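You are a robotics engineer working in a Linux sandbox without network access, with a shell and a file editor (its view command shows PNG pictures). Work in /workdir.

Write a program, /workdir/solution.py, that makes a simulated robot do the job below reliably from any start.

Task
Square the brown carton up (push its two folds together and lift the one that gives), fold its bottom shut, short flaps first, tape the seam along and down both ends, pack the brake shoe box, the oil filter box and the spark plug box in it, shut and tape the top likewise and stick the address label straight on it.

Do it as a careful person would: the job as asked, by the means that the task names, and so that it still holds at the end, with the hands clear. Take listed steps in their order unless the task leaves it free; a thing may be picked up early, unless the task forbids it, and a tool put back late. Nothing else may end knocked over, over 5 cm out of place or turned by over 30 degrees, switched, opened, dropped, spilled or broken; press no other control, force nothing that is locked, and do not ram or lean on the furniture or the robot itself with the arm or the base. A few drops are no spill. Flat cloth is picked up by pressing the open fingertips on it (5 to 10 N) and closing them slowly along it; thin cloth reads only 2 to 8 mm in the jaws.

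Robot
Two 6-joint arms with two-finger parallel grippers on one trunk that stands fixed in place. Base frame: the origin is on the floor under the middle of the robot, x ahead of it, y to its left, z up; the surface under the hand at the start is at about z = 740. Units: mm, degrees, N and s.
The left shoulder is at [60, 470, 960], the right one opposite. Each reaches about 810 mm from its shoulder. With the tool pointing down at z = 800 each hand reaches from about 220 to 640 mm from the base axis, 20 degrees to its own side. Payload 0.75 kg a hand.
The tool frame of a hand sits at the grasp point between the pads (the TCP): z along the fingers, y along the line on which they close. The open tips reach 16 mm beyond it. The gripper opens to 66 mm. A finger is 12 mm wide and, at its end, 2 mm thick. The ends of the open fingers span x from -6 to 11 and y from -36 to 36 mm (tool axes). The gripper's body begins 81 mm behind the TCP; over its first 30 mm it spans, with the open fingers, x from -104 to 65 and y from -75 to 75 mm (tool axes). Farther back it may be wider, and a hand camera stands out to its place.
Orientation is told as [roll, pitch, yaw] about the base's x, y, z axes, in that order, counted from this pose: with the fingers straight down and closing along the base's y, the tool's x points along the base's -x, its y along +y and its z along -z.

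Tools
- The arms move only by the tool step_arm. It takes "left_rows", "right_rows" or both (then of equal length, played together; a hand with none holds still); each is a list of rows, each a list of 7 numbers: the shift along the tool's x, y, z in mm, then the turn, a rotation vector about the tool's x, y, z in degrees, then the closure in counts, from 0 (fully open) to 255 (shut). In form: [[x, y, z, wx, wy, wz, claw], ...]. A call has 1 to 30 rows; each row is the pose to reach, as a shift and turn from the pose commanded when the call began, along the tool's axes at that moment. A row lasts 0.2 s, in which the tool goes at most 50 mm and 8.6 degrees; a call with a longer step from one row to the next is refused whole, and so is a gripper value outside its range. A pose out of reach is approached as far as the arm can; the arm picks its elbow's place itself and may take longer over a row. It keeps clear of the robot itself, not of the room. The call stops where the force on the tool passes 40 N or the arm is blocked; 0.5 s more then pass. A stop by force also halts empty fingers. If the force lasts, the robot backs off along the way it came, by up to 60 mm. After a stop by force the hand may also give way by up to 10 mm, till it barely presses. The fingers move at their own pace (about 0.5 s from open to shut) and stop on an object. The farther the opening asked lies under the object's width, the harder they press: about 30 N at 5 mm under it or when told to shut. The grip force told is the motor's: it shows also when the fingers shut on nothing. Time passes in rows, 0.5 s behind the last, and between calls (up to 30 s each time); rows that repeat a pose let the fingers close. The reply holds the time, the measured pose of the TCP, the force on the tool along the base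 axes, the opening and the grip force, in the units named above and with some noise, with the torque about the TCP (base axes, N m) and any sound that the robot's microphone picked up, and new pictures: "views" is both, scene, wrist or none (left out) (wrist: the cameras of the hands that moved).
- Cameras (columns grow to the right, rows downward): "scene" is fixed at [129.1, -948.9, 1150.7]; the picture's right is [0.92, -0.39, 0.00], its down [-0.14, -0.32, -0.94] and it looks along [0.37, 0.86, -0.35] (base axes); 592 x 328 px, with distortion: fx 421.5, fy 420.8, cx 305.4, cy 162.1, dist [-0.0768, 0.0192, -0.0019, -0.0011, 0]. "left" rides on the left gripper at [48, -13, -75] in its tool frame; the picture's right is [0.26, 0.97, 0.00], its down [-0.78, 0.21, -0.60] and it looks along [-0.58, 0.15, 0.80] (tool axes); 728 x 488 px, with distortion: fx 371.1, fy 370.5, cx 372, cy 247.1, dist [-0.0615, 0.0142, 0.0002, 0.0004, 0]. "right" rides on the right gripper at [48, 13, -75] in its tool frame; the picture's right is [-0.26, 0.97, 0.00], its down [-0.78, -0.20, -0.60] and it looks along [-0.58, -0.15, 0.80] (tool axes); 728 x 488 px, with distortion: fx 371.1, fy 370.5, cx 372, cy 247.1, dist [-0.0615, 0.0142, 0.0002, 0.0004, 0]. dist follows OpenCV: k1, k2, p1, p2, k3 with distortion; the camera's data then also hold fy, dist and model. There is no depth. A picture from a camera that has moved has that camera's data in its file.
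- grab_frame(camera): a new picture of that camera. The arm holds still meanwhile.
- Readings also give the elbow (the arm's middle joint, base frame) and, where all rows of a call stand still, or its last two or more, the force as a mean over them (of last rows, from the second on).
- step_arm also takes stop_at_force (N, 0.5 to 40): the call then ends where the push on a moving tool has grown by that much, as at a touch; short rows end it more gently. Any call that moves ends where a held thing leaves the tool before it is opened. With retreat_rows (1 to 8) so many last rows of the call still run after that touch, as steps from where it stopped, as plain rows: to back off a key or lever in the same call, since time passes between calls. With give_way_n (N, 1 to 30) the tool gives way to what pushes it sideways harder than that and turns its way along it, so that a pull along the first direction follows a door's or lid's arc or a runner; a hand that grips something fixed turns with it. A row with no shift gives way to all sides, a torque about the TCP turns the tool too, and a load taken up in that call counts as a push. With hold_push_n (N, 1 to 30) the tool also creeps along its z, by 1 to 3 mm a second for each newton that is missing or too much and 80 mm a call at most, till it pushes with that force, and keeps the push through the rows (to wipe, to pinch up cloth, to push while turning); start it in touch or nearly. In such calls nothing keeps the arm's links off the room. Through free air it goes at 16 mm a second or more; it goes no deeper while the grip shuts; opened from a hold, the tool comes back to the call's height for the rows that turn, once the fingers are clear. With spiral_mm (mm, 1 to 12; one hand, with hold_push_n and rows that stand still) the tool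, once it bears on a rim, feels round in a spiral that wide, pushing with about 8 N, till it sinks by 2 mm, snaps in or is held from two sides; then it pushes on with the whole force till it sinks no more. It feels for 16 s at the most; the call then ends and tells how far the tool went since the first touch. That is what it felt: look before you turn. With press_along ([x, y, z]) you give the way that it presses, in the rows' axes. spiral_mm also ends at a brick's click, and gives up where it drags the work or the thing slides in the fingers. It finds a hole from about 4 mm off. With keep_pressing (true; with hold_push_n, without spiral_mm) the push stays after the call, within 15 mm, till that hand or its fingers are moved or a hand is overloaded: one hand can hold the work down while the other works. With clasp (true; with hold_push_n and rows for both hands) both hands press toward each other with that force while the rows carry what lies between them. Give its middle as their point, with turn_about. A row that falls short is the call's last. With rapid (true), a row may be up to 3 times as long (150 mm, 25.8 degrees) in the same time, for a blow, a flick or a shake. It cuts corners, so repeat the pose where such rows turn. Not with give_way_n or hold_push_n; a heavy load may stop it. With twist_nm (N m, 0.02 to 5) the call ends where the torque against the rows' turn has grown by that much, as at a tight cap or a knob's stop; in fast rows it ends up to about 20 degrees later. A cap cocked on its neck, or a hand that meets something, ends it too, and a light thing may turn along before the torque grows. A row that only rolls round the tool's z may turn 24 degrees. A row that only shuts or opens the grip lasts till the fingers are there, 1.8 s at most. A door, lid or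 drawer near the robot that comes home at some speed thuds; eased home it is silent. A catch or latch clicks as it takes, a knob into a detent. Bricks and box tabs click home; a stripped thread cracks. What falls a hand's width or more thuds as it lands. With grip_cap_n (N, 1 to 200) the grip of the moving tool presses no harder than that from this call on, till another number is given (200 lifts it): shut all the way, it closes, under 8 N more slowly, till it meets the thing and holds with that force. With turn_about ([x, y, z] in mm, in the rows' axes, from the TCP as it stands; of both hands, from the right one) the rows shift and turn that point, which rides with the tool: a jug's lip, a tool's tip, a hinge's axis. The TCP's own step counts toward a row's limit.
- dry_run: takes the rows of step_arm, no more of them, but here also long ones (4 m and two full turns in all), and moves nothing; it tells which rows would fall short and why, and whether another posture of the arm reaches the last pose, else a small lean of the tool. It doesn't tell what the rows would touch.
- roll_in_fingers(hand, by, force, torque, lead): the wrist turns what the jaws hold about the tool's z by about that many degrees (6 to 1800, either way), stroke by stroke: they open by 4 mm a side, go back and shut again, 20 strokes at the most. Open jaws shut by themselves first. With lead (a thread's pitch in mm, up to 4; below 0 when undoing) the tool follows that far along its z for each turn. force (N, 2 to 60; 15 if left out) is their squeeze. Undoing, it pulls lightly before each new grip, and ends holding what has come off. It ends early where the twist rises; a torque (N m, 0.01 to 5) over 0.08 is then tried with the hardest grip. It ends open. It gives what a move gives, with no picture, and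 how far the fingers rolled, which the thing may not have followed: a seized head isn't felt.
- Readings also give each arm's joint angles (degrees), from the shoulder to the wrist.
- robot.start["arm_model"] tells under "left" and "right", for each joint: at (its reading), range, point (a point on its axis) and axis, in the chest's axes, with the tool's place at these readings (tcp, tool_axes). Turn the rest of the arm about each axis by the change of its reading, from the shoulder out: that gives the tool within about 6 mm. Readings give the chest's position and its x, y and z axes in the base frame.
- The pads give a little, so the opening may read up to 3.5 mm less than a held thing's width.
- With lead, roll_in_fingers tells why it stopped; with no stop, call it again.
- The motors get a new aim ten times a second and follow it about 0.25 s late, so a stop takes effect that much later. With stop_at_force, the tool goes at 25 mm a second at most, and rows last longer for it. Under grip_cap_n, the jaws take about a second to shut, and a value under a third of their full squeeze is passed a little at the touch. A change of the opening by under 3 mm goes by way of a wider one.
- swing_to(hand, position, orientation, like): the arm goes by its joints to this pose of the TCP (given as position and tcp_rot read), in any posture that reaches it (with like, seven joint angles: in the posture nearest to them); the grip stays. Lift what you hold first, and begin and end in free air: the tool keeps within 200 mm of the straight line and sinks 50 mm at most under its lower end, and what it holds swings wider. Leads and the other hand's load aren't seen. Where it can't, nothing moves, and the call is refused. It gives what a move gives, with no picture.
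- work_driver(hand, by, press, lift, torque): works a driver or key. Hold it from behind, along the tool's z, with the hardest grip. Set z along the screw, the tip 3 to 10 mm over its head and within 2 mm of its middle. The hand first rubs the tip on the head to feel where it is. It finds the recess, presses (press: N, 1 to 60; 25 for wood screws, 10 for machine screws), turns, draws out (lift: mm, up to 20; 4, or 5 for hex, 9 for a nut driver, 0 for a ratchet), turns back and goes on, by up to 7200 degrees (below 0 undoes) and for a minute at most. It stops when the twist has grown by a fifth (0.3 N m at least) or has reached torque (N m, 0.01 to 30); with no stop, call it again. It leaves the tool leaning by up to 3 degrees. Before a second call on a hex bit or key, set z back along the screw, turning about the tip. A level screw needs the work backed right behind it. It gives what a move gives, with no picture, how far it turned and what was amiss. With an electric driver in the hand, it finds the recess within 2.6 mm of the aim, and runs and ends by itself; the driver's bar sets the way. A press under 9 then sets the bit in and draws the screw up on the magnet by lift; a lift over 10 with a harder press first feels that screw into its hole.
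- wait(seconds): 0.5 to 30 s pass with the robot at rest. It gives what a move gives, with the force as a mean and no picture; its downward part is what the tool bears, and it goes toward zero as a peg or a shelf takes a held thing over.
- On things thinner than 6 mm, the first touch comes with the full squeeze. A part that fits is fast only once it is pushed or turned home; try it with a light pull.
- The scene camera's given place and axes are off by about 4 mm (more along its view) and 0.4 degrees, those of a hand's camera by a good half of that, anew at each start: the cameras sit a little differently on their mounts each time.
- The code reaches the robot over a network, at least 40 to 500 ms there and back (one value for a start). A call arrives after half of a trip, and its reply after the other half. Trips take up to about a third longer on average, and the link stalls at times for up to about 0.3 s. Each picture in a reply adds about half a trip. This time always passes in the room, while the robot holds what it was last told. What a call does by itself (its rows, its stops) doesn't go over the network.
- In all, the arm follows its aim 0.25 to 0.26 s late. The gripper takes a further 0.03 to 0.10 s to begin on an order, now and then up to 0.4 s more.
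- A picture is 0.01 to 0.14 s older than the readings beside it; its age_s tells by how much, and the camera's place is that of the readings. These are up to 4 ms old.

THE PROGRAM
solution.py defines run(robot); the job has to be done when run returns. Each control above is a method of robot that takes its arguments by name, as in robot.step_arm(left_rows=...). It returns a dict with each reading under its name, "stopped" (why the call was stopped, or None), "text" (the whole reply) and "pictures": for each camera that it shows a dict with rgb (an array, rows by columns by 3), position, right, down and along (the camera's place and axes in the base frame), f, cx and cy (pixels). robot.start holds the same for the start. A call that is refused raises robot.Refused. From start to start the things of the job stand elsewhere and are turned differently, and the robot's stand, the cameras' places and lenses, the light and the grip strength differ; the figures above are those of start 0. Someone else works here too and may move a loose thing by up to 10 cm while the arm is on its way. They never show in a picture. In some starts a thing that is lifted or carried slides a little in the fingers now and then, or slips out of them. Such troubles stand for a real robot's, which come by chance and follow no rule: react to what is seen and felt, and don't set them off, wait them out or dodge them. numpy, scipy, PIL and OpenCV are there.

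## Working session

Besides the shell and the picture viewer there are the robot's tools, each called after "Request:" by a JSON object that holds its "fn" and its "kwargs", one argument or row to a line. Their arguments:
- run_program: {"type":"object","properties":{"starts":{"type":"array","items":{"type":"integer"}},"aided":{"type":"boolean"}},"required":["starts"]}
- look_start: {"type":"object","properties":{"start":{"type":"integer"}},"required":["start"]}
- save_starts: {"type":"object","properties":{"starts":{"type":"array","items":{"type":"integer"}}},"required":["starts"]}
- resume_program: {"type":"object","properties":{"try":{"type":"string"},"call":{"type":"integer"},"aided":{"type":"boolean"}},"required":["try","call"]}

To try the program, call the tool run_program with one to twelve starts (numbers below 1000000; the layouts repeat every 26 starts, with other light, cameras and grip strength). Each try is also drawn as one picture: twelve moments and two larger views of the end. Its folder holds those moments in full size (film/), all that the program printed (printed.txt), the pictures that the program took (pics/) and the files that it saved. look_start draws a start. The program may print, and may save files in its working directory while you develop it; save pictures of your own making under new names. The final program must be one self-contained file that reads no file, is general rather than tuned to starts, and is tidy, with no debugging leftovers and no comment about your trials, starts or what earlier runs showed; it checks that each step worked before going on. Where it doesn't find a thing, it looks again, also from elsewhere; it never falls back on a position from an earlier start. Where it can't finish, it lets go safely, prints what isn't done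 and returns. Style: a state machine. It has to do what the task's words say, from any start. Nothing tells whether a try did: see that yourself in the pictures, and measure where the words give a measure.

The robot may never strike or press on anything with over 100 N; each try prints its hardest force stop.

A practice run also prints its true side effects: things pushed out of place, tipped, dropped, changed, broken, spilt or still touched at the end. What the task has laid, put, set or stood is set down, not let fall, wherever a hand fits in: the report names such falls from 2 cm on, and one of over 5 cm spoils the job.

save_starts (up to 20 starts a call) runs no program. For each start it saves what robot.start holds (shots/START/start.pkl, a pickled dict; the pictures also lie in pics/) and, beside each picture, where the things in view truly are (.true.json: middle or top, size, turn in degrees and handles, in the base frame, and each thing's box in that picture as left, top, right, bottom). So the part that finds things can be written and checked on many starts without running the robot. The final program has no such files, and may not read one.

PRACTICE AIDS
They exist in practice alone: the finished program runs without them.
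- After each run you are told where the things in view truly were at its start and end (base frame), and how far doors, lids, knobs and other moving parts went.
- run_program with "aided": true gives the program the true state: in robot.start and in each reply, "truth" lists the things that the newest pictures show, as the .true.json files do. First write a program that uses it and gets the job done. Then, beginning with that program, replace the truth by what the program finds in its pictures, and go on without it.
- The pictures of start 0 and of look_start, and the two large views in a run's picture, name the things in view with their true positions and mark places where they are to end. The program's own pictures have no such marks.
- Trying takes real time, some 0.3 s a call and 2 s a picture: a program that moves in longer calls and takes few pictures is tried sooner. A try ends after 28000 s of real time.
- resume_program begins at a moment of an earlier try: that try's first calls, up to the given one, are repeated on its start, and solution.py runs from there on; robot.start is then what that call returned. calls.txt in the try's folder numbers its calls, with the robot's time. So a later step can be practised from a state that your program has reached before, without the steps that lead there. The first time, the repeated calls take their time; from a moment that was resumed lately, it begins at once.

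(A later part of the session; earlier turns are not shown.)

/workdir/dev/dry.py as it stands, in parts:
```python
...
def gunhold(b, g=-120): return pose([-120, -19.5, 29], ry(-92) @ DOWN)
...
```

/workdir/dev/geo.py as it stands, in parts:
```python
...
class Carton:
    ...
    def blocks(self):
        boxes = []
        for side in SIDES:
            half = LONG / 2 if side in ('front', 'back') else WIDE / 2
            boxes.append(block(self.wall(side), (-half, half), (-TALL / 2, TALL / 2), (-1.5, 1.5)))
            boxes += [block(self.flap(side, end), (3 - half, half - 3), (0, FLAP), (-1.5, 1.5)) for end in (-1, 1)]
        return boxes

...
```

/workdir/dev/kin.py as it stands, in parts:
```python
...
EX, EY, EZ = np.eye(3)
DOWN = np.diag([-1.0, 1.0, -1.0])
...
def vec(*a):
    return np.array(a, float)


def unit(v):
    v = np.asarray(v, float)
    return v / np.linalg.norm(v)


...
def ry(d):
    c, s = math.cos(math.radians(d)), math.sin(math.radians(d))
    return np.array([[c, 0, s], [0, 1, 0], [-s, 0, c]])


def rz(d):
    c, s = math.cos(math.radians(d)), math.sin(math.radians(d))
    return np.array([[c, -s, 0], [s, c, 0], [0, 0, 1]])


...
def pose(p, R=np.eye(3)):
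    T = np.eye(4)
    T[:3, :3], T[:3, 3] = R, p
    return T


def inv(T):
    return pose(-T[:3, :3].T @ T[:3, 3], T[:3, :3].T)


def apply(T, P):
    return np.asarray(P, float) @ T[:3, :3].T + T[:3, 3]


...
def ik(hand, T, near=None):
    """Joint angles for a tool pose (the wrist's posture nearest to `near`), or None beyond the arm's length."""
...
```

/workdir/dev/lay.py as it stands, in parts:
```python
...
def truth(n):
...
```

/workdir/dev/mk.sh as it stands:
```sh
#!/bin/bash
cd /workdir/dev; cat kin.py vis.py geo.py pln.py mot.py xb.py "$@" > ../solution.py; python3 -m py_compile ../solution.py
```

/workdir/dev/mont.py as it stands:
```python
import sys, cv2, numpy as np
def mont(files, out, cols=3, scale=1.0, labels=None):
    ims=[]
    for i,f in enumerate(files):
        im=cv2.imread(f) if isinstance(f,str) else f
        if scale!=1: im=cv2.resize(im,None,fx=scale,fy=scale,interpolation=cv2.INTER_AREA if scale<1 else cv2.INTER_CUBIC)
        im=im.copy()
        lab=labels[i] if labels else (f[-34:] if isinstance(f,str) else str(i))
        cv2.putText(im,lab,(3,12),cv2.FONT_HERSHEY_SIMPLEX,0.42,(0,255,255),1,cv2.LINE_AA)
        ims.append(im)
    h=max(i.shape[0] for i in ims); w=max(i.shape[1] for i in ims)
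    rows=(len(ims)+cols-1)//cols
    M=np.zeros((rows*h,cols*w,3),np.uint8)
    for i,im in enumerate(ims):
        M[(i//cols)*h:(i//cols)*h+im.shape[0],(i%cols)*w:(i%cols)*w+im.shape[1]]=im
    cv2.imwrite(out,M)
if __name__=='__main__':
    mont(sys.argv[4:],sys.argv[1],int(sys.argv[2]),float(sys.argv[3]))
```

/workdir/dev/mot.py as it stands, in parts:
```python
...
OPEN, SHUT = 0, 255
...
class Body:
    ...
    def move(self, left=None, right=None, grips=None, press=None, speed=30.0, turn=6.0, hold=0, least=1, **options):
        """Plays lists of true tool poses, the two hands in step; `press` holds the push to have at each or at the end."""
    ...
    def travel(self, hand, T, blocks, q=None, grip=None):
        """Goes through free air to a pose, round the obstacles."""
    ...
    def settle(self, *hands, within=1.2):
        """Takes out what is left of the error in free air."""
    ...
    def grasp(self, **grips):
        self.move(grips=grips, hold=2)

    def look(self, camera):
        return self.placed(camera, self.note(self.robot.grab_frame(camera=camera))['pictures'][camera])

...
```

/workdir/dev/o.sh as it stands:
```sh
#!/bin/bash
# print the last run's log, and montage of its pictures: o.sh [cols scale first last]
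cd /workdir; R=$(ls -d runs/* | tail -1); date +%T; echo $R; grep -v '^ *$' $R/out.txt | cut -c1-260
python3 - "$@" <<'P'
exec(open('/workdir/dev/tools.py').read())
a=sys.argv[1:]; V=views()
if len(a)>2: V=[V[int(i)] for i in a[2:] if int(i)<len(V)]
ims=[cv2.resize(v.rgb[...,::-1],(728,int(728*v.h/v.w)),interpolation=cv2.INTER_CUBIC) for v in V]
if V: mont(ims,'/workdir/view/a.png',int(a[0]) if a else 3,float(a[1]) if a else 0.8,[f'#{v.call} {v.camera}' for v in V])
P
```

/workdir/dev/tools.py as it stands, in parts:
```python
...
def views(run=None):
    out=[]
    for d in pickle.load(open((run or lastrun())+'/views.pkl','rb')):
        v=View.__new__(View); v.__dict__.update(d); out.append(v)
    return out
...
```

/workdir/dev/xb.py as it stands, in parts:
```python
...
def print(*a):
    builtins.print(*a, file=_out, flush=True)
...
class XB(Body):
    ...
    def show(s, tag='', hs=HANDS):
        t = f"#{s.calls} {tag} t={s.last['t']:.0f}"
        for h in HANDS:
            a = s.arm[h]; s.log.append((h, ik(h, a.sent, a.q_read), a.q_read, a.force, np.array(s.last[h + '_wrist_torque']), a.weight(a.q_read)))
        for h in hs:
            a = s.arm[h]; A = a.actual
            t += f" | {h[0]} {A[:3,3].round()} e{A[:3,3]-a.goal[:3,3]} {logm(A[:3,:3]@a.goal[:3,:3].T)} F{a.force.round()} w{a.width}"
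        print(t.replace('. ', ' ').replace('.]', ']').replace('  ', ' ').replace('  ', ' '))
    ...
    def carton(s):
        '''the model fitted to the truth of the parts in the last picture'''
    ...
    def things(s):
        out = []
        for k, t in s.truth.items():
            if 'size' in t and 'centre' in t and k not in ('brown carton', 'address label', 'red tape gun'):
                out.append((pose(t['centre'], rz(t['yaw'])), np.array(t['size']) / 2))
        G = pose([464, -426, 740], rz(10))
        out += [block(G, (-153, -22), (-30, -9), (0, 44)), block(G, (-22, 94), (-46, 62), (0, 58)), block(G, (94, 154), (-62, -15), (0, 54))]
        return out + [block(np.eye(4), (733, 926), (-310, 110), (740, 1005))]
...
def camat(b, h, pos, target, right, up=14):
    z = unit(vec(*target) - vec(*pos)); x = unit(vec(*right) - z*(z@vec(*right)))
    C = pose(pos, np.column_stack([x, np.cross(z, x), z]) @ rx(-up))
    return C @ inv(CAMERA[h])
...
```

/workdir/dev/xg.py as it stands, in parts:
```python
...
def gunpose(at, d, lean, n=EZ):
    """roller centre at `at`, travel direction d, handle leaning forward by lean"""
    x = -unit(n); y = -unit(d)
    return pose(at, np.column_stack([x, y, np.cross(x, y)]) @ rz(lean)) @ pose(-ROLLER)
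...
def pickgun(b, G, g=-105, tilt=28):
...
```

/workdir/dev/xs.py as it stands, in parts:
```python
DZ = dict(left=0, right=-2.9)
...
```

```bash
cd /workdir/dev; cat > e_a.py <<'E'
def exp(b):
    K = b.K; G = pose([464, -426, 740], rz(10))
    T = G @ pose([-105, -19.5, 29], DOWN)
    b.travel('right', pose([0, 0, 110]) @ T, b.things() + K.blocks(), grip=60)
    H = pickgun(b, G); b.v['H'] = H
    X = -K.T[:3, 0]; top = K.T[2, 3] + 52.3
    def at(x, z, lean): return pose([0, 0, DZ['right']]) @ gunpose(vec(*(K.T[:3, 3] + x * X)[:2], top + z), X, lean) @ H
    b.move(press=dict(left=-9 * EZ))
    print(b.right.q, ik('right', at(-170, 20, -10), b.right.q))
    b.move(right=[at(-170, 20, -10), at(-145, -42, -20)], speed=15); b.settle('right'); b.show('before', ['right']); b.look(); gunhold(b)
    b.move(right=at(-125.5, -42, -20), speed=4); b.move(press=dict(right=4 * X)); b.show('wall', ['right']); b.look(); b.look('right')
    b.move(right=[at(-125.5, -20, -20), at(-125.5, 0, -20)], speed=5); b.show('edge', ['right']); b.look()
    b.move(right=[at(-122, 8.5, -20), at(-113.5, 12, -18), at(-90, 12, -12)], press=dict(right=[3 * X - 2 * EZ, -6 * EZ, -8 * EZ]), speed=5); b.show('top', ['right']); b.look()
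    b.move(right=at(-70, 12, -10), speed=5); b.show('top', ['right']); b.look(); b.look('right'); b.carton()
    print([k for k in b.now])
E
python3 ck.py 29 101; ./mk.sh ck_state.py xs.py xc.py xf.py xg.py e_a.py && python3 dry.py 11; head -20 /tmp/dry/out.txt | cut -c1-220
```

```text
/workdir/runs/029_start11
DRY: ok
#108 shut t=13 | r [ 363 -462 769] e[-0.8 1.8 -0.1] [0.2 0.2 0.8] F[-1 0 -4] w0.0
23.7
#110 lifted t=20 | r [ 445 -450 1088] e[ 2.7 -0.4 18.4] [ 0 -2.9 0.5] F[-1 0 -4] w0.0
[  0.8 -13.  106.7   5.   58.7 -10.7] [  14.5  -26.1   90.6    8.4  108.9 -126.8]
#115 before t=31 | r [ 252 -405 1108] e[ 0.8 -1.6 -1.3] [-0.6 0.4 -0.7] F[-1 0 -4] w0.0
     bB=90 fB=89 lB=90 lW=90 rB=90 rW=90 carton[342, -145, 866] y-126 t90
#118 wall t=35 | r [ 267 -386 1116] e[4.9 1.6 6.6] [ 0 -1.3 -0.4] F[-1 0 -4] w0.0
#121 edge t=38 | r [ 265 -384 1158] e[2.8 3.7 6.4] [ 0.6 -0.9 -0.1] F[-1 0 -4] w0.0
#123 top t=42 | r [ 306 -333 1179] e[ 3.4 -1 1 ] [-0.7 -0.3 -1 ] F[-1 0 -4] w0.0
#125 top t=44 | r [ 323 -309 1181] e[ 3.3 -0.7 0.8] [-0.7 -0.4 -1 ] F[-1 0 -4] w0.0
     K [ 404.5 -189.9  866.2] X [-58. -81.   0.] Y [  -0.    0. -100.] res 0.9
['brown carton', 'brake shoe box', 'inside', 'oil filter box', 'spark plug box', 'address label', 'front bottom flap', 'back bottom flap', 'right bottom flap', 'left bottom flap', 'back wall', 'right wall', 'left wall', 
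```

Request:
{"fn": "resume_program", "kwargs": {
  "try": "029_start11",
  "call": 101,
  "aided": true
}}

```text
start 11: the program ran to its end; ended at 231 s after 27 calls; force stops 0; side effects: carton back bottom is still touched; pk gun is still touched; carton front bottom is still touched; picture: runs/030_start11/film.png
truly, at the start (base frame, mm): brown carton middle [440.0, -25.0, 742.0], turned -90.0 degrees; brake shoe box middle [375.0, 225.0, 757.0], turned 0.0 degrees; brown carton inside top [395.0, -25.0, 818.0], turned -90.0 degrees; oil filter box middle [446.0, 360.0, 760.0], turned 148.0 degrees; spark plug box middle [341.0, 160.0, 752.0], turned 167.0 degrees; address label middle [545.0, 220.0, 815.0], turned -90.0 degrees; brown carton front bottom flap middle [351.0, -25.0, 742.0], turned to 0.0 degrees (shut 90.0, open 0.0); brown carton back bottom flap middle [351.0, -175.0, 751.0], turned to 0.0 degrees (shut 90.0, open 0.0); brown carton left bottom flap middle [355.0, 10.0, 748.0], turned to 0.0 degrees (shut 90.0, open 0.0); brown carton back wall middle [440.0, -175.0, 751.0], turned to 178.0 degrees (shut 90.0, open 0.0); brown carton left wall middle [440.0, 10.0, 748.0], turned to 2.0 degrees (shut 90.0, open 0.0); label feeder middle [571.0, 220.0, 777.0], turned -90.0 degrees; brown carton front top flap middle [529.0, -25.0, 742.0], turned to 0.0 degrees (shut 90.0, open 0.0); brown carton left top flap middle [525.0, 10.0, 748.0], turned to 0.0 degrees (shut 90.0, open 0.0); brown carton back top flap middle [529.0, -175.0, 751.0], turned to 0.0 degrees (shut 90.0, open 0.0); red tape gun middle [464.0, -426.0, 769.0], turned 10.0 degrees
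truly, at the end (base frame, mm): brown carton middle [351.0, -142.0, 866.0], turned -126.0 degrees; brake shoe box middle [373.0, 231.0, 757.0], turned 2.0 degrees; brown carton inside top [413.0, -188.0, 911.0], turned -126.0 degrees; oil filter box middle [446.0, 360.0, 760.0], turned 148.0 degrees; spark plug box middle [341.0, 160.0, 752.0], turned 167.0 degrees; address label middle [545.0, 220.0, 815.0], turned -90.0 degrees; brown carton front bottom flap middle [382.0, -165.0, 917.0], turned to 89.4 degrees (shut 90.0, open 0.0); brown carton back bottom flap middle [444.0, -211.0, 917.0], turned to 90.3 degrees (shut 90.0, open 0.0); brown carton right bottom flap middle [369.0, -247.0, 913.0], turned to 90.0 degrees (shut 90.0, open 0.0); brown carton left bottom flap middle [457.0, -129.0, 913.0], turned to 90.0 degrees (shut 90.0, open 0.0); brown carton back wall middle [475.0, -234.0, 866.0], turned to 90.3 degrees (shut 90.0, open 0.0); brown carton right wall middle [347.0, -278.0, 866.0], turned to 89.7 degrees (shut 90.0, open 0.0); brown carton left wall middle [479.0, -98.0, 866.0], turned to 89.7 degrees (shut 90.0, open 0.0); red tape gun middle [299.0, -322.0, 1051.0], turned -42.0 degrees; brown carton front top flap middle [350.0, -142.0, 778.0], turned to -1.2 degrees (shut 90.0, open 0.0); brown carton back top flap middle [472.0, -232.0, 778.0], turned to 5.4 degrees (shut 90.0, open 0.0)
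truly, parts that move: brown carton front bottom flap turns from 90 (shut) to 0 (open) degrees: 0 at the start, -1.4 to 89.4 on the way, 89.4 at the end; brown carton back bottom flap turns from 90 (shut) to 0 (open) degrees: 0 at the start, -1.4 to 90.3 on the way, 90.3 at the end; brown carton left bottom flap turns from 90 (shut) to 0 (open) degrees: 0 at the start, 0 to 90 on the way, 90 at the end; brown carton back wall turns from 90 (shut) to 0 (open) degrees: 178 at the start, 87.6 to 178 on the way, 90.3 at the end; brown carton left wall turns from 90 (shut) to 0 (open) degrees: 2 at the start, 2 to 92.4 on the way, 89.7 at the end; brown carton front top flap turns from 90 (shut) to 0 (open) degrees: 0 at the start, -1.2 to 1.5 on the way, -1.2 at the end; brown carton left top flap turns from 90 (shut) to 0 (open) degrees: 0 at the start, 0 to 0 on the way, 0 at the end; brown carton back top flap turns from 90 (shut) to 0 (open) degrees: 0 at the start, 0 to 5.4 on the way, 5.4 at the end
```

```bash
cd /workdir; dev/o.sh 3 0.8
```

```text
07:15:41
runs/030_start11
#108 shut t=200 | r [ 363 -462 768] e[-1.4 1.3 -0.9] [ 0.3 0.2 -0.6] F[-4 0 4] w21.8
33.1
#110 lifted t=206 | r [ 442 -453 1063] e[-0.7 -3.3 -7.2] [-0.2 1 -0.3] F[ 1 2 -9] w21.8
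     bB=90 bT=4 fB=89 lB=90 lW=90 rB=90 rW=90 carton[343, -145, 866] y-126 t90
gun centre in tool [  5.   19.5 121.9] beta 92.32566235284092 [[451.0, -448.0, 1036.0]] 64 handle in tool [ 3.6  3.3 28.3]
[  0.8 -13.  106.7   5.   58.7 -10.7] [  14.2  -25.8   90.1    8.7  109.3 -127. ]
#115 before t=216 | r [ 251 -404 1111] e[-0 0.2 0.1] [-0.3 -0.1 0 ] F[ -4 -2 -10] w21.8
     bB=90 bT=5 fB=89 lB=90 lW=90 rB=90 rW=90 carton[344, -146, 866] y-126 t90
gun centre in tool [ -6.2  19.8 127. ] beta 87.21472407545188 [[246.0, -390.0, 1079.0]] 90 handle in tool [-10.7   2.6  33.4]
#119 wall t=220 | r [ 263 -386 1112] e[0.9 2.4 0.7] [-0.4 -0.1 0 ] F[ -4 -4 -10] w21.8
#122 edge t=224 | r [ 262 -384 1154] e[-0.5 4.3 0.8] [-0 0.4 0.5] F[ -4 -2 -10] w21.8
#124 top t=228 | r [ 301 -333 1175] e[-1.2 -1.4 -3.9] [-1.7 0.8 -0.5] F[ -6 -5 -10] w22.4
TXT heard: rip
#126 top t=230 | r [ 317 -312 1177] e[-2 -3.3 -4.8] [-2.7 1.1 -1 ] F[ -9 -9 -12] w23.0
     bB=90 bT=5 fB=89 lB=90 lW=90 rB=90 rW=90 carton[351, -142, 866] y-126 t90
     K [ 412.8 -188.   866.3] X [-59. -81.   0.] Y [  -0.   -0. -100.] res 0.7
['brown carton', 'brake shoe box', 'inside', 'oil filter box', 'spark plug box', 'address label', 'front bottom flap', 'back bottom flap', 'right bottom flap', 'left bottom flap', 'back wall', 'right wall', 'left wall', 'red tape gun', 'front top flap', 'back 
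```

View /workdir/runs/030_start11/film.png

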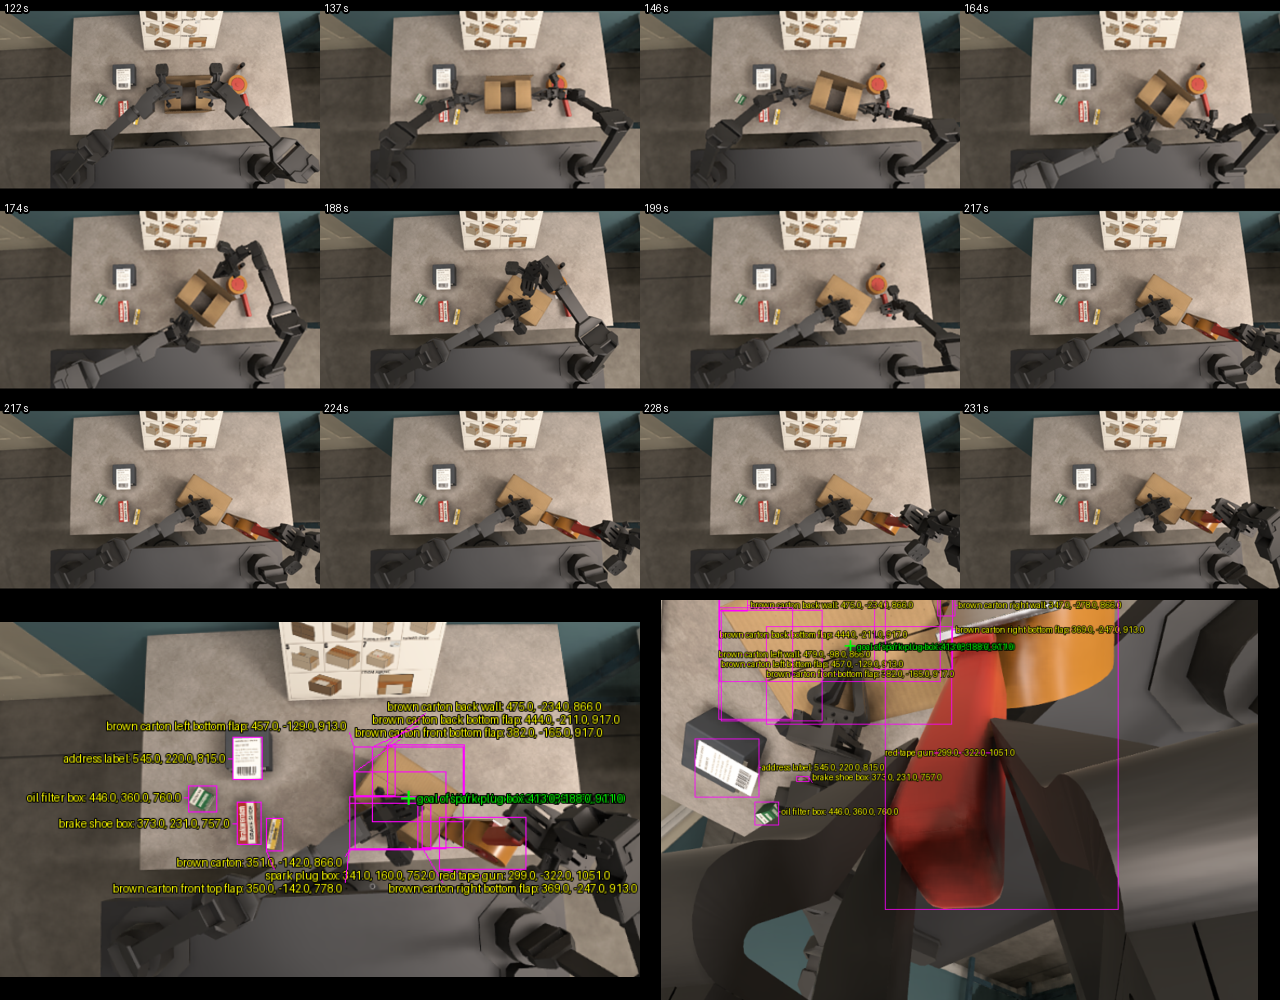

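View /workdir/view/a.png

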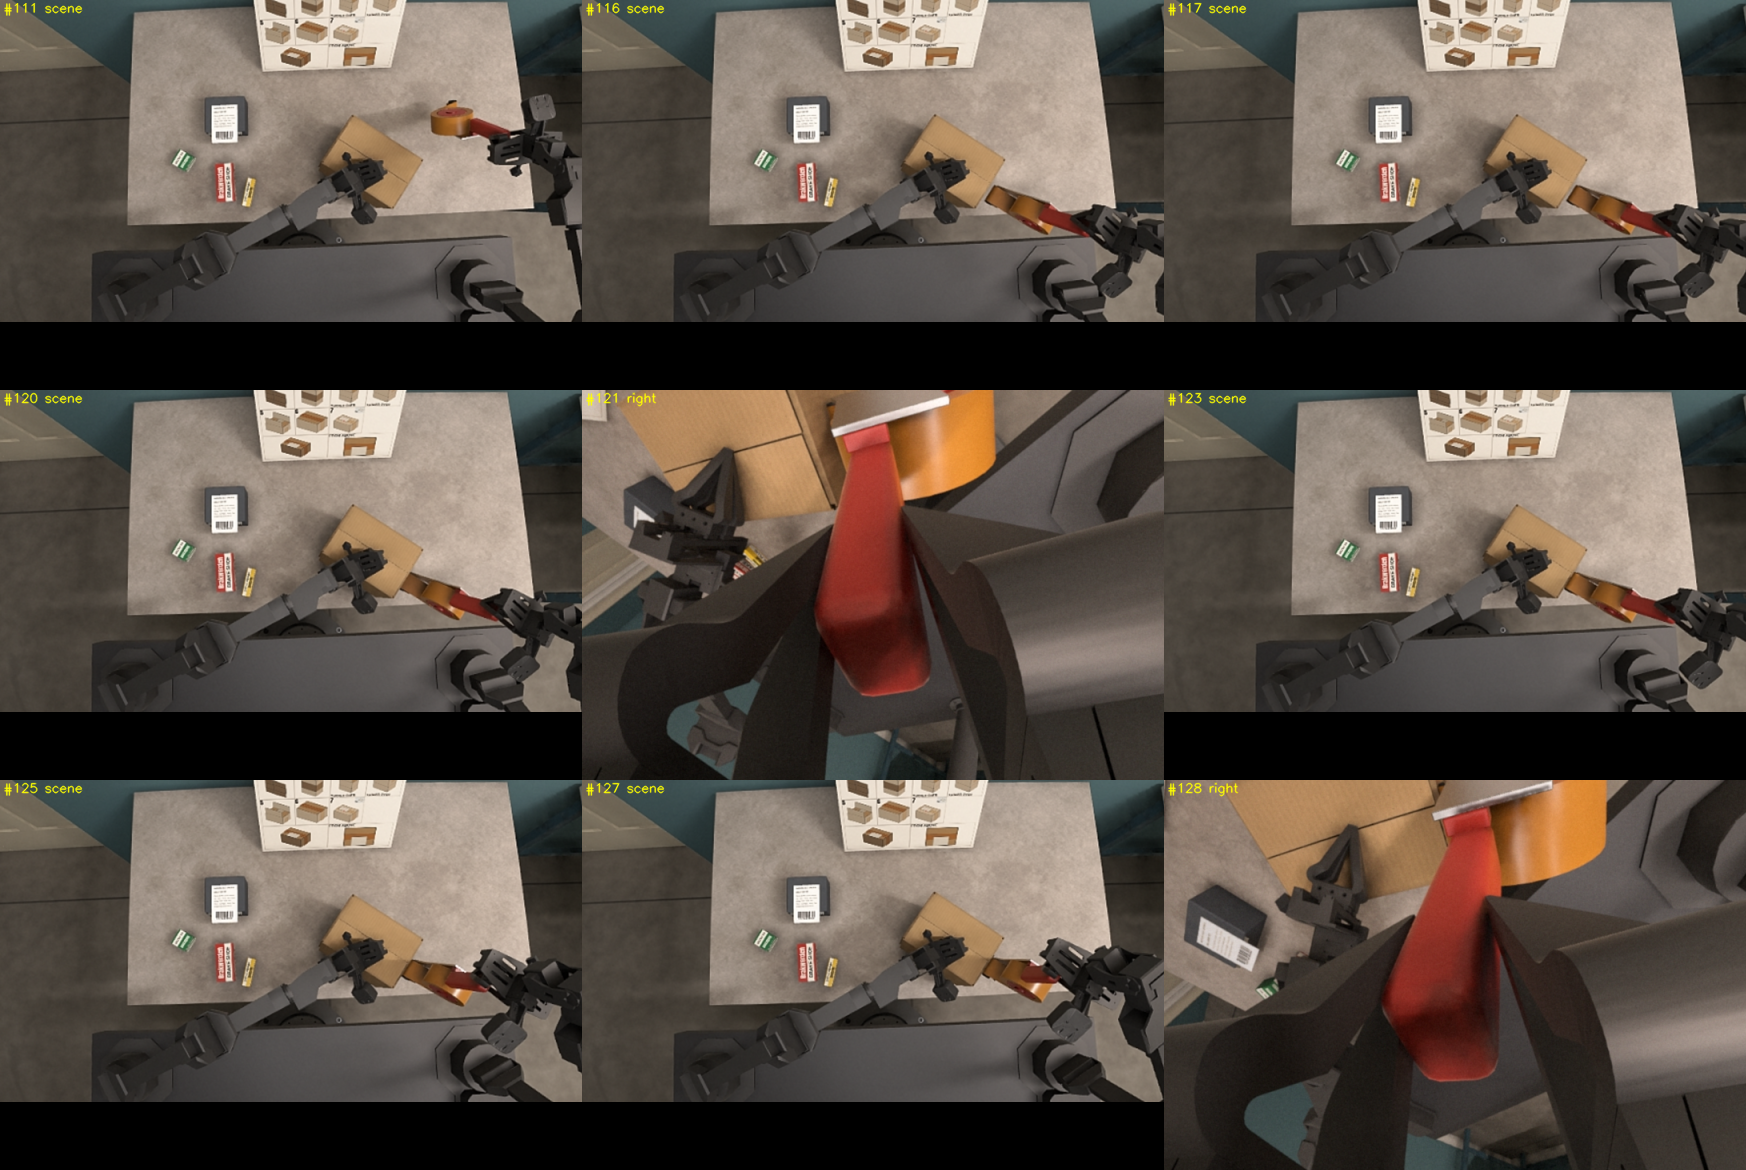

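```bash
cd /workdir/dev
cat > e_a.py <<'E'
def peek(b, pos, target, right):
    T = camat(b, 'left', pos, target, right)
    b.travel('left', T, b.things() + b.K.blocks(), grip=OPEN); b.look('left')
def exp(b):
    K = b.K; H = b.v['H']
    X = -K.T[:3, 0]; top = K.T[2, 3] + 52.3; c = K.T[:3, 3]; N = np.cross(EZ, X)
    def at(x, z, lean): return pose([0, 0, DZ['right']]) @ gunpose(vec(*(K.T[:3, 3] + x * X)[:2], top + z), X, lean) @ H
    b.move(left=pose([0, 0, 60]) @ b.left.goal, press=dict(left=0 * EX), speed=8); b.look(); b.carton()
    peek(b, c - 20 * X + 190 * N + 90 * EZ, c - 100 * X + 50 * EZ, -X)
    for x in (-40, -10):
        b.move(right=at(x, 12, -10), press=dict(right=-10 * EZ + 4 * X), speed=5); b.show('top', ['right']); b.look('left'); b.look(); b.carton()
E
python3 ck.py 30 128; ./mk.sh ck_state.py xs.py xc.py xf.py xg.py e_a.py && python3 dry.py 11; head -20 /tmp/dry/out.txt | cut -c1-220
```

```text
/workdir/runs/030_start11
DRY: FAIL 
  File "<string>", line 789, in run
  File "<string>", line 991, in exp
  File "<string>", line 570, in move
Trouble: the left arm does not reach [ 395. -194.  958.] [  50.    6. -159.] [-62.8  62.2  20.1  -2.1  47.7  99.9]
Traceback (most recent call last):
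  File "<string>", line 789, in run
  File "<string>", line 991, in exp
  File "<string>", line 570, in move
Trouble: the left arm does not reach [ 395. -194.  958.] [  50.    6. -159.] [-62.8  62.2  20.1  -2.1  47.7  99.9]
```

```bash
cd /workdir/dev; sed -i 's/b.move(left=pose(\[0, 0, 60\]) @ b.left.goal/b.move(left=b.left.goal @ pose([0, 0, -70])/' e_a.py; ./mk.sh ck_state.py xs.py xc.py xf.py xg.py e_a.py && python3 dry.py 11
```

```text
DRY: ok
```

Request:
{"fn": "resume_program", "kwargs": {
  "try": "030_start11",
  "call": 128,
  "aided": true
}}

```text
start 11: the program ran to its end; ended at 249 s after 11 calls; force stops 0; side effects: pk gun is still touched; picture: runs/031_start11/film.png
truly, at the start (base frame, mm): brown carton middle [440.0, -25.0, 742.0], turned -90.0 degrees; brake shoe box middle [375.0, 225.0, 757.0], turned 0.0 degrees; brown carton inside top [395.0, -25.0, 818.0], turned -90.0 degrees; oil filter box middle [446.0, 360.0, 760.0], turned 148.0 degrees; spark plug box middle [341.0, 160.0, 752.0], turned 167.0 degrees; address label middle [545.0, 220.0, 815.0], turned -90.0 degrees; brown carton front bottom flap middle [351.0, -25.0, 742.0], turned to 0.0 degrees (shut 90.0, open 0.0); brown carton back bottom flap middle [351.0, -175.0, 751.0], turned to 0.0 degrees (shut 90.0, open 0.0); brown carton left bottom flap middle [355.0, 10.0, 748.0], turned to 0.0 degrees (shut 90.0, open 0.0); brown carton back wall middle [440.0, -175.0, 751.0], turned to 178.0 degrees (shut 90.0, open 0.0); brown carton left wall middle [440.0, 10.0, 748.0], turned to 2.0 degrees (shut 90.0, open 0.0); label feeder middle [571.0, 220.0, 777.0], turned -90.0 degrees; brown carton front top flap middle [529.0, -25.0, 742.0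], turned to 0.0 degrees (shut 90.0, open 0.0); brown carton left top flap middle [525.0, 10.0, 748.0], turned to 0.0 degrees (shut 90.0, open 0.0); brown carton back top flap middle [529.0, -175.0, 751.0], turned to 0.0 degrees (shut 90.0, open 0.0); red tape gun middle [464.0, -426.0, 769.0], turned 10.0 degrees
truly, at the end (base frame, mm): brown carton middle [362.0, -32.0, 866.0], turned -117.0 degrees; brake shoe box middle [373.0, 231.0, 757.0], turned 2.0 degrees; brown carton inside top [430.0, -67.0, 911.0], turned -117.0 degrees; oil filter box middle [446.0, 360.0, 760.0], turned 148.0 degrees; spark plug box middle [341.0, 160.0, 752.0], turned 167.0 degrees; address label middle [545.0, 220.0, 815.0], turned -90.0 degrees; brown carton right bottom flap middle [397.0, -133.0, 915.0], turned to 87.1 degrees (shut 90.0, open 0.0); brown carton right wall middle [380.0, -167.0, 866.0], turned to 90.0 degrees (shut 90.0, open 0.0); red tape gun middle [354.0, -247.0, 1044.0], turned 40.0 degrees; brown carton front bottom flap middle [389.0, -46.0, 941.0], turned to 52.0 degrees (shut 90.0, open 0.0); brown carton right top flap middle [379.0, -167.0, 782.0], turned to -0.0 degrees (shut 90.0, open 0.0); brown carton back bottom flap middle [472.0, -88.0, 940.0], turned to 52.8 degrees (shut 90.0, open 0.0); brown carton front top flap middle [362.0, -32.0, 778.0], turned to -0.2 degrees (shut 90.0, open 0.0); brown carton back wall middle [499.0, -102.0, 866.0], turned to 90.0 degrees (shut 90.0, open 0.0); brown carton left bottom flap middle [464.0, -2.0, 915.0], turned to 87.6 degrees (shut 90.0, open 0.0); brown carton left wall middle [481.0, 32.0, 866.0], turned to 90.0 degrees (shut 90.0, open 0.0)
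truly, parts that move: brown carton front bottom flap turns from 90 (shut) to 0 (open) degrees: 0 at the start, 0 to 89.4 on the way, 52 at the end; brown carton back bottom flap turns from 90 (shut) to 0 (open) degrees: 0 at the start, 0 to 90.3 on the way, 52.8 at the end; brown carton left bottom flap turns from 90 (shut) to 0 (open) degrees: 0 at the start, 0 to 90 on the way, 87.6 at the end; brown carton back wall turns from 90 (shut) to 0 (open) degrees: 178 at the start, 89.8 to 178 on the way, 90 at the end; brown carton left wall turns from 90 (shut) to 0 (open) degrees: 2 at the start, 2 to 90.2 on the way, 90 at the end; brown carton front top flap turns from 90 (shut) to 0 (open) degrees: 0 at the start, -1.2 to 2 on the way, -0.2 at the end; brown carton left top flap turns from 90 (shut) to 0 (open) degrees: 0 at the start, 0 to 0 on the way, 0 at the end; brown carton back top flap turns from 90 (shut) to 0 (open) degrees: 0 at the start, 0 to 0 on the way, 0 at the end
```

```bash
cd /workdir; dev/o.sh 2 1.0 1 2 4 5
```

```text
07:19:29
runs/031_start11
     bB=53 fB=53 fT=2 lB=88 lW=90 rB=87 rW=90 carton[339, -100, 866] y-125 t90
     K [ 402.3 -144.2  866.4] X [-57. -82.  -0.] Y [  -0.    0. -100.] res 0.8
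     bB=53 fB=55 lB=88 lW=90 rB=87 rW=90 carton[328, -79, 866] y-124 t90
#134 top t=246 | r [ 344 -274 1177] e[-0.5 7.7 -4.7] [-1.4 0.1 -0.1] F[ -6 -5 -11] w21.8
     bB=53 fB=52 lB=88 lW=90 rB=87 rW=90 carton[348, -55, 866] y-119 t90
     K [415.2 -92.5 866.4] X [-49. -87.  -0.] Y [  -0.    0. -100.] res 0.6
#137 top t=248 | r [ 361 -248 1177] e[-0.7 8.7 -5 ] [-1.4 -0.1 -0 ] F[ -7 -7 -12] w21.8
     bB=53 fB=52 lB=88 lW=90 rB=87 rW=90 carton[362, -32, 866] y-117 t90
     K [430.4 -67.3 866.4] X [-45. -89.  -0.] Y [  -0.    0. -100.] res 0.6
```

View /workdir/view/a.png

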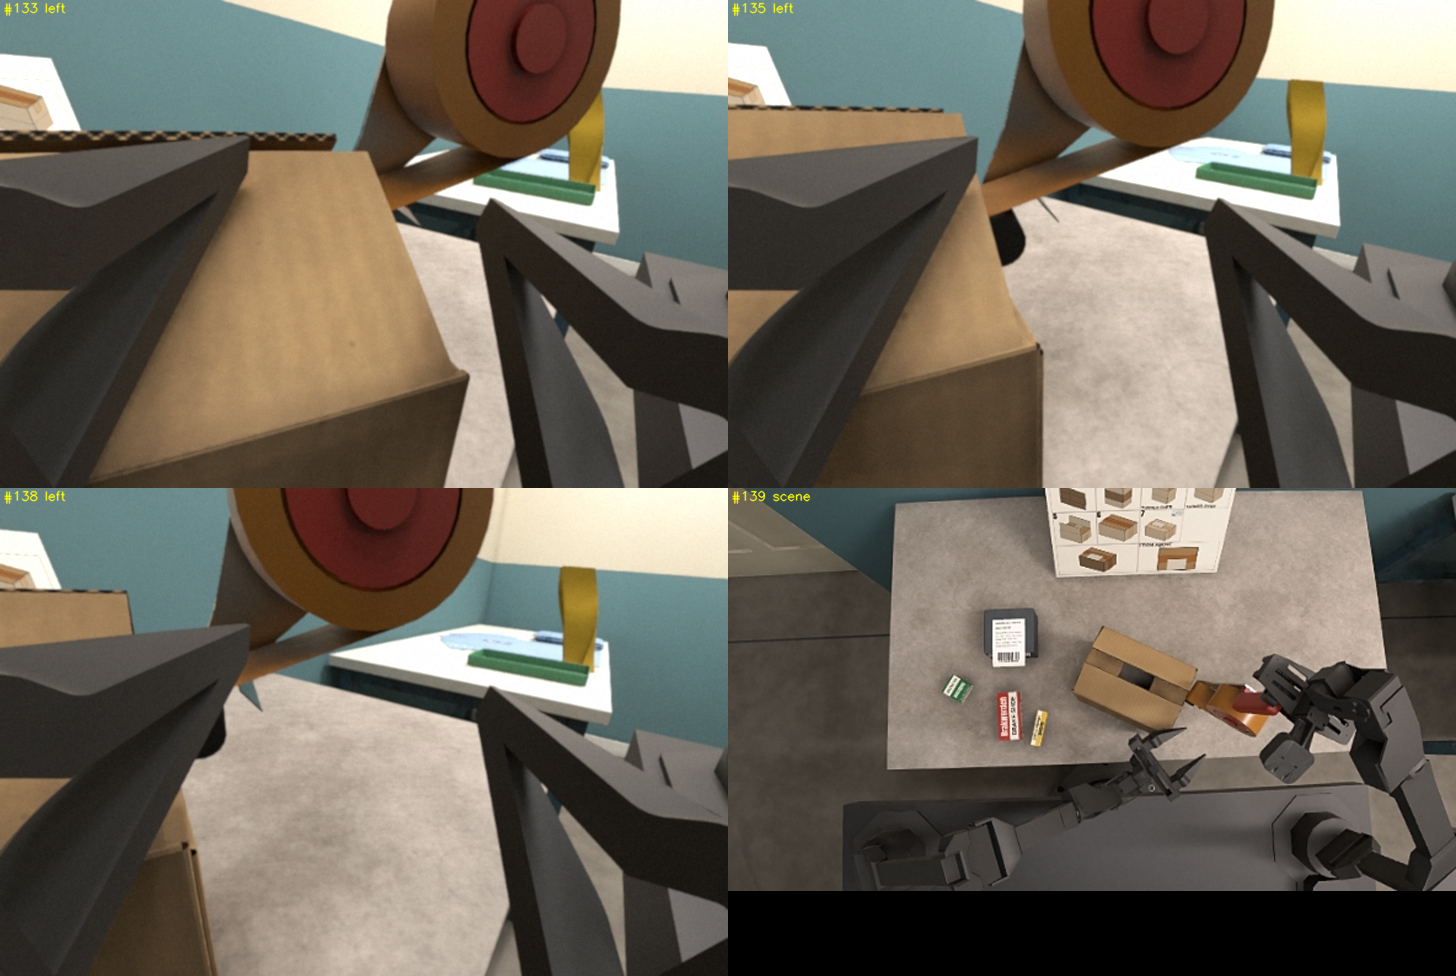

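```bash
cd /workdir; python3 - <<'P'
exec(open('dev/tools.py').read())
V=views()
def crop(v,x0,y0,x1,y1,s): 
    im=cv2.resize(v.rgb[y0:y1,x0:x1,::-1],None,fx=s,fy=s,interpolation=cv2.INTER_CUBIC); return (255*(im/255.)**0.75).astype(np.uint8)
a=crop(V[2],220,30,500,290,2.5); b=crop(V[4],180,30,460,290,2.5); c=crop(V[5],350,120,450,213,7)[:650]
cv2.imwrite('view/b.png',np.hstack([a,b,c]))
for v in V:
    if 'red tape gun' in v.truth:
        t=v.truth['red tape gun']; A=v.arms['right'][0]; print(v.call,apply(inv(A),t['centre']),apply(inv(A),t['handles'][0]))
for v in views('runs/030_start11'):
    if 'red tape gun' in v.truth:
        t=v.truth['red tape gun']; A=v.arms['right'][0]; print(v.call,apply(inv(A),t['centre']),apply(inv(A),t['handles'][0]))
P
```

```text
130 [ -4.1  29.1 131.2] [-8.9  5.  38.9]
133 [ -4.1  24.3 131.8] [-9.4  3.9 39. ]
135 [ -4.2  23.  131.5] [-8.8  3.8 38.4]
136 [ -4.2  23.  131.5] [-8.8  3.8 38.4]
138 [ -3.3  23.7 131. ] [-7.9  4.4 38. ]
139 [ -3.3  23.7 131. ] [-8.4  3.6 38.1]
111 [  5.   19.5 121.9] [ 3.6  3.3 28.3]
116 [ -6.4  21.1 126.6] [-10.7   2.9  34.4]
117 [ -6.2  19.8 127. ] [-10.7   2.6  33.4]
120 [ -6.3  22.1 126.8] [-10.4   3.7  33.6]
121 [ -6.3  22.1 126.8] [-10.4   3.7  33.6]
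123 [ -5.9  21.6 127.2] [-10.6   3.6  32.8]
125 [ -5.5  32.  124.7] [-9.9  5.1 33.1]
127 [ -5.1  34.9 122.9] [-9.4  6.  32.9]
128 [ -5.1  34.9 122.9] [-9.4  6.  32.9]
```

View /workdir/view/b.png

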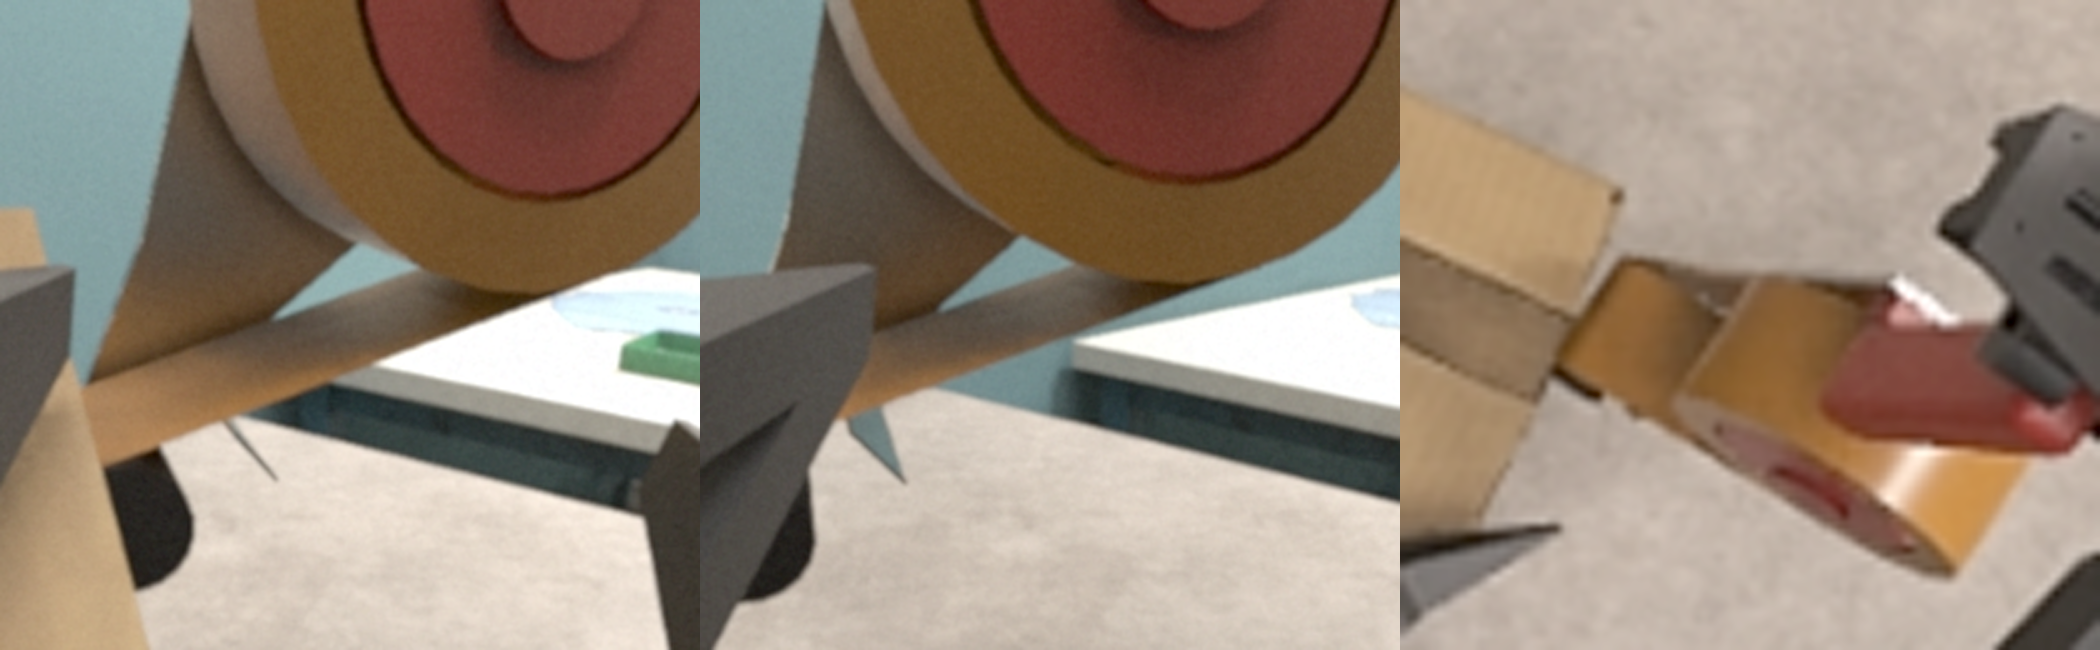

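```bash
cd /workdir/dev
cat > xg.py <<'E'

ROLLER = vec(142, -50, 29)
def gunpose(at, d, lean, n=EZ):
    """roller centre at `at`, travel direction d, handle leaning forward by lean"""
    x = -unit(n); y = -unit(d)
    return pose(at, np.column_stack([x, y, np.cross(x, y)]) @ rz(lean)) @ pose(-ROLLER)
def gunhold(b, g=None, look=True):
    """tool pose in gun frame, from truth"""
    if look: b.look()
    t = b.now['red tape gun']; A = inv(b.right.actual)
    c, h = apply(A, t['centre']), apply(A, t['handles'][0])
    d = unit(c - h); beta = math.degrees(math.atan2(d[2], -d[0])); play = math.degrees(math.asin(d[1])) - 10.3
    G = (ry(-beta) @ DOWN).T @ rz(play); G = pose(c - G @ vec(0, 0, 29), G)
    H = inv(G); rol = apply(b.right.actual @ G, ROLLER)
    s = f'     gun beta {beta:.0f} play {play:.1f} tcp {H[:3, 3]}'
    if 'K' in b.__dict__: s += f' roller in K {apply(inv(b.K.T), rol)}'
    print(s)
    return H
def pickgun(b, G, g=-105, tilt=28):
    T = G @ pose([g, -19.5, 29], DOWN)
    b.move(right=pose([0,0,110]) @ T, grips=dict(right=60))
    b.move(right=T, speed=15); b.settle('right')
    b.grasp(right=SHUT); b.show('shut', ['right']); print(b.last['right_grasp_force'])
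    b.right.load = (0.25, vec(0, 0, 0))
    b.move(right=G @ pose([g + 60, -19.5, 355 + g], ry(-tilt * .7) @ DOWN), speed=10)
    b.right.load = (0.46, vec(0, 0, 110))
    b.move(right=G @ pose([g + 80, -19.5, 435 + g], ry(-tilt) @ DOWN), speed=10); b.show('lifted', ['right'])
    return gunhold(b, g)
E
cat > e_a.py <<'E'
def exp(b):
    K = b.K; G = pose([464, -426, 740], rz(10)); g = -82
    X = -K.T[:3, 0]; top = K.T[2, 3] + 52.3
    b.move(left=pose(90 * X) @ b.left.goal, press=dict(left=-5 * EZ), speed=6); b.move(press=dict(left=-10 * EZ)); b.look(); K = b.carton(); X = -K.T[:3, 0]
    T = G @ pose([g, -19.5, 29], DOWN)
    b.travel('right', pose([0, 0, 110]) @ T, b.things() + K.blocks(), grip=60)
    H = pickgun(b, G, g)
    def at(x, z, lean): return pose([0, 0, DZ['right']]) @ gunpose(vec(*(K.T[:3, 3] + x * X)[:2], top + z), X, lean) @ H
    def rep(t): b.show(t, ['right']); b.look(); b.carton(); return gunhold(b, look=False)
    b.move(right=[at(-180, 20, -10), at(-160, -45, -25)], speed=10, turn=4); b.settle('right'); H = rep('before'); b.v['H'] = H
    b.move(right=at(-125.5, -45, -25), speed=4); rep('touch')
    for x in (-118, -110, -102):
        b.move(right=at(x, -45, -25), speed=4); rep(f'wall {x}')
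    for z in (-30, -15):
        b.move(right=at(-102, z, -25), speed=4); rep(f'up {z}')
E
sed -i 's/^def gunhold(b, g=-120): .*/def gunhold(b, g=0, look=0): return pose([-95, -19.5, 29], ry(-92) @ DOWN)/' dry.py
python3 ck.py 29 101; ./mk.sh ck_state.py xs.py xc.py xf.py xg.py e_a.py && python3 dry.py 11
```

```text
/workdir/runs/029_start11
DRY: ok
```

Request:
{"fn": "resume_program", "kwargs": {
  "try": "029_start11",
  "call": 101,
  "aided": true
}}

```text
start 11: the program ran to its end; ended at 237 s after 28 calls; force stops 0; side effects: carton back bottom is still touched; carton front bottom is still touched; pk gun is still touched; picture: runs/032_start11/film.png
truly, at the start (base frame, mm): brown carton middle [440.0, -25.0, 742.0], turned -90.0 degrees; brake shoe box middle [375.0, 225.0, 757.0], turned 0.0 degrees; brown carton inside top [395.0, -25.0, 818.0], turned -90.0 degrees; oil filter box middle [446.0, 360.0, 760.0], turned 148.0 degrees; spark plug box middle [341.0, 160.0, 752.0], turned 167.0 degrees; address label middle [545.0, 220.0, 815.0], turned -90.0 degrees; brown carton front bottom flap middle [351.0, -25.0, 742.0], turned to 0.0 degrees (shut 90.0, open 0.0); brown carton back bottom flap middle [351.0, -175.0, 751.0], turned to 0.0 degrees (shut 90.0, open 0.0); brown carton left bottom flap middle [355.0, 10.0, 748.0], turned to 0.0 degrees (shut 90.0, open 0.0); brown carton back wall middle [440.0, -175.0, 751.0], turned to 178.0 degrees (shut 90.0, open 0.0); brown carton left wall middle [440.0, 10.0, 748.0], turned to 2.0 degrees (shut 90.0, open 0.0); label feeder middle [571.0, 220.0, 777.0], turned -90.0 degrees; brown carton front top flap middle [529.0, -25.0, 742.0], turned to 0.0 degrees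 (shut 90.0, open 0.0); brown carton left top flap middle [525.0, 10.0, 748.0], turned to 0.0 degrees (shut 90.0, open 0.0); brown carton back top flap middle [529.0, -175.0, 751.0], turned to 0.0 degrees (shut 90.0, open 0.0); red tape gun middle [464.0, -426.0, 769.0], turned 10.0 degrees
truly, at the end (base frame, mm): brown carton middle [395.0, -71.0, 866.0], turned -126.0 degrees; brake shoe box middle [373.0, 231.0, 757.0], turned 2.0 degrees; brown carton inside top [457.0, -116.0, 911.0], turned -126.0 degrees; oil filter box middle [446.0, 360.0, 760.0], turned 148.0 degrees; spark plug box middle [341.0, 160.0, 752.0], turned 167.0 degrees; address label middle [545.0, 220.0, 815.0], turned -90.0 degrees; brown carton front bottom flap middle [426.0, -94.0, 919.0], turned to 86.9 degrees (shut 90.0, open 0.0); brown carton back bottom flap middle [488.0, -140.0, 919.0], turned to 87.9 degrees (shut 90.0, open 0.0); brown carton right bottom flap middle [414.0, -177.0, 913.0], turned to 89.6 degrees (shut 90.0, open 0.0); brown carton left bottom flap middle [500.0, -57.0, 914.0], turned to 89.5 degrees (shut 90.0, open 0.0); brown carton back wall middle [519.0, -163.0, 866.0], turned to 90.6 degrees (shut 90.0, open 0.0); brown carton right wall middle [391.0, -208.0, 866.0], turned to 89.4 degrees (shut 90.0, open 0.0); red tape gun middle [327.0, -301.0, 1007.0], turned 53.0 degrees; brown carton front top flap middle [395.0, -71.0, 778.0], turned to 0.5 degrees (shut 90.0, open 0.0); brown carton back top flap middle [518.0, -162.0, 778.0], turned to 1.0 degrees (shut 90.0, open 0.0); brown carton right top flap middle [391.0, -207.0, 782.0], turned to -0.0 degrees (shut 90.0, open 0.0)
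truly, parts that move: brown carton front bottom flap turns from 90 (shut) to 0 (open) degrees: 0 at the start, 0 to 89 on the way, 86.9 at the end; brown carton back bottom flap turns from 90 (shut) to 0 (open) degrees: 0 at the start, 0 to 90 on the way, 87.9 at the end; brown carton left bottom flap turns from 90 (shut) to 0 (open) degrees: 0 at the start, 0 to 89.7 on the way, 89.5 at the end; brown carton back wall turns from 90 (shut) to 0 (open) degrees: 178 at the start, 90.2 to 178 on the way, 90.6 at the end; brown carton left wall turns from 90 (shut) to 0 (open) degrees: 2 at the start, 2 to 89.8 on the way, 89.4 at the end; brown carton front top flap turns from 90 (shut) to 0 (open) degrees: 0 at the start, -1.2 to 1.4 on the way, 0.5 at the end; brown carton left top flap turns from 90 (shut) to 0 (open) degrees: 0 at the start, 0 to 0 on the way, 0 at the end; brown carton back top flap turns from 90 (shut) to 0 (open) degrees: 0 at the start, 0 to 1 on the way, 1 at the end
```

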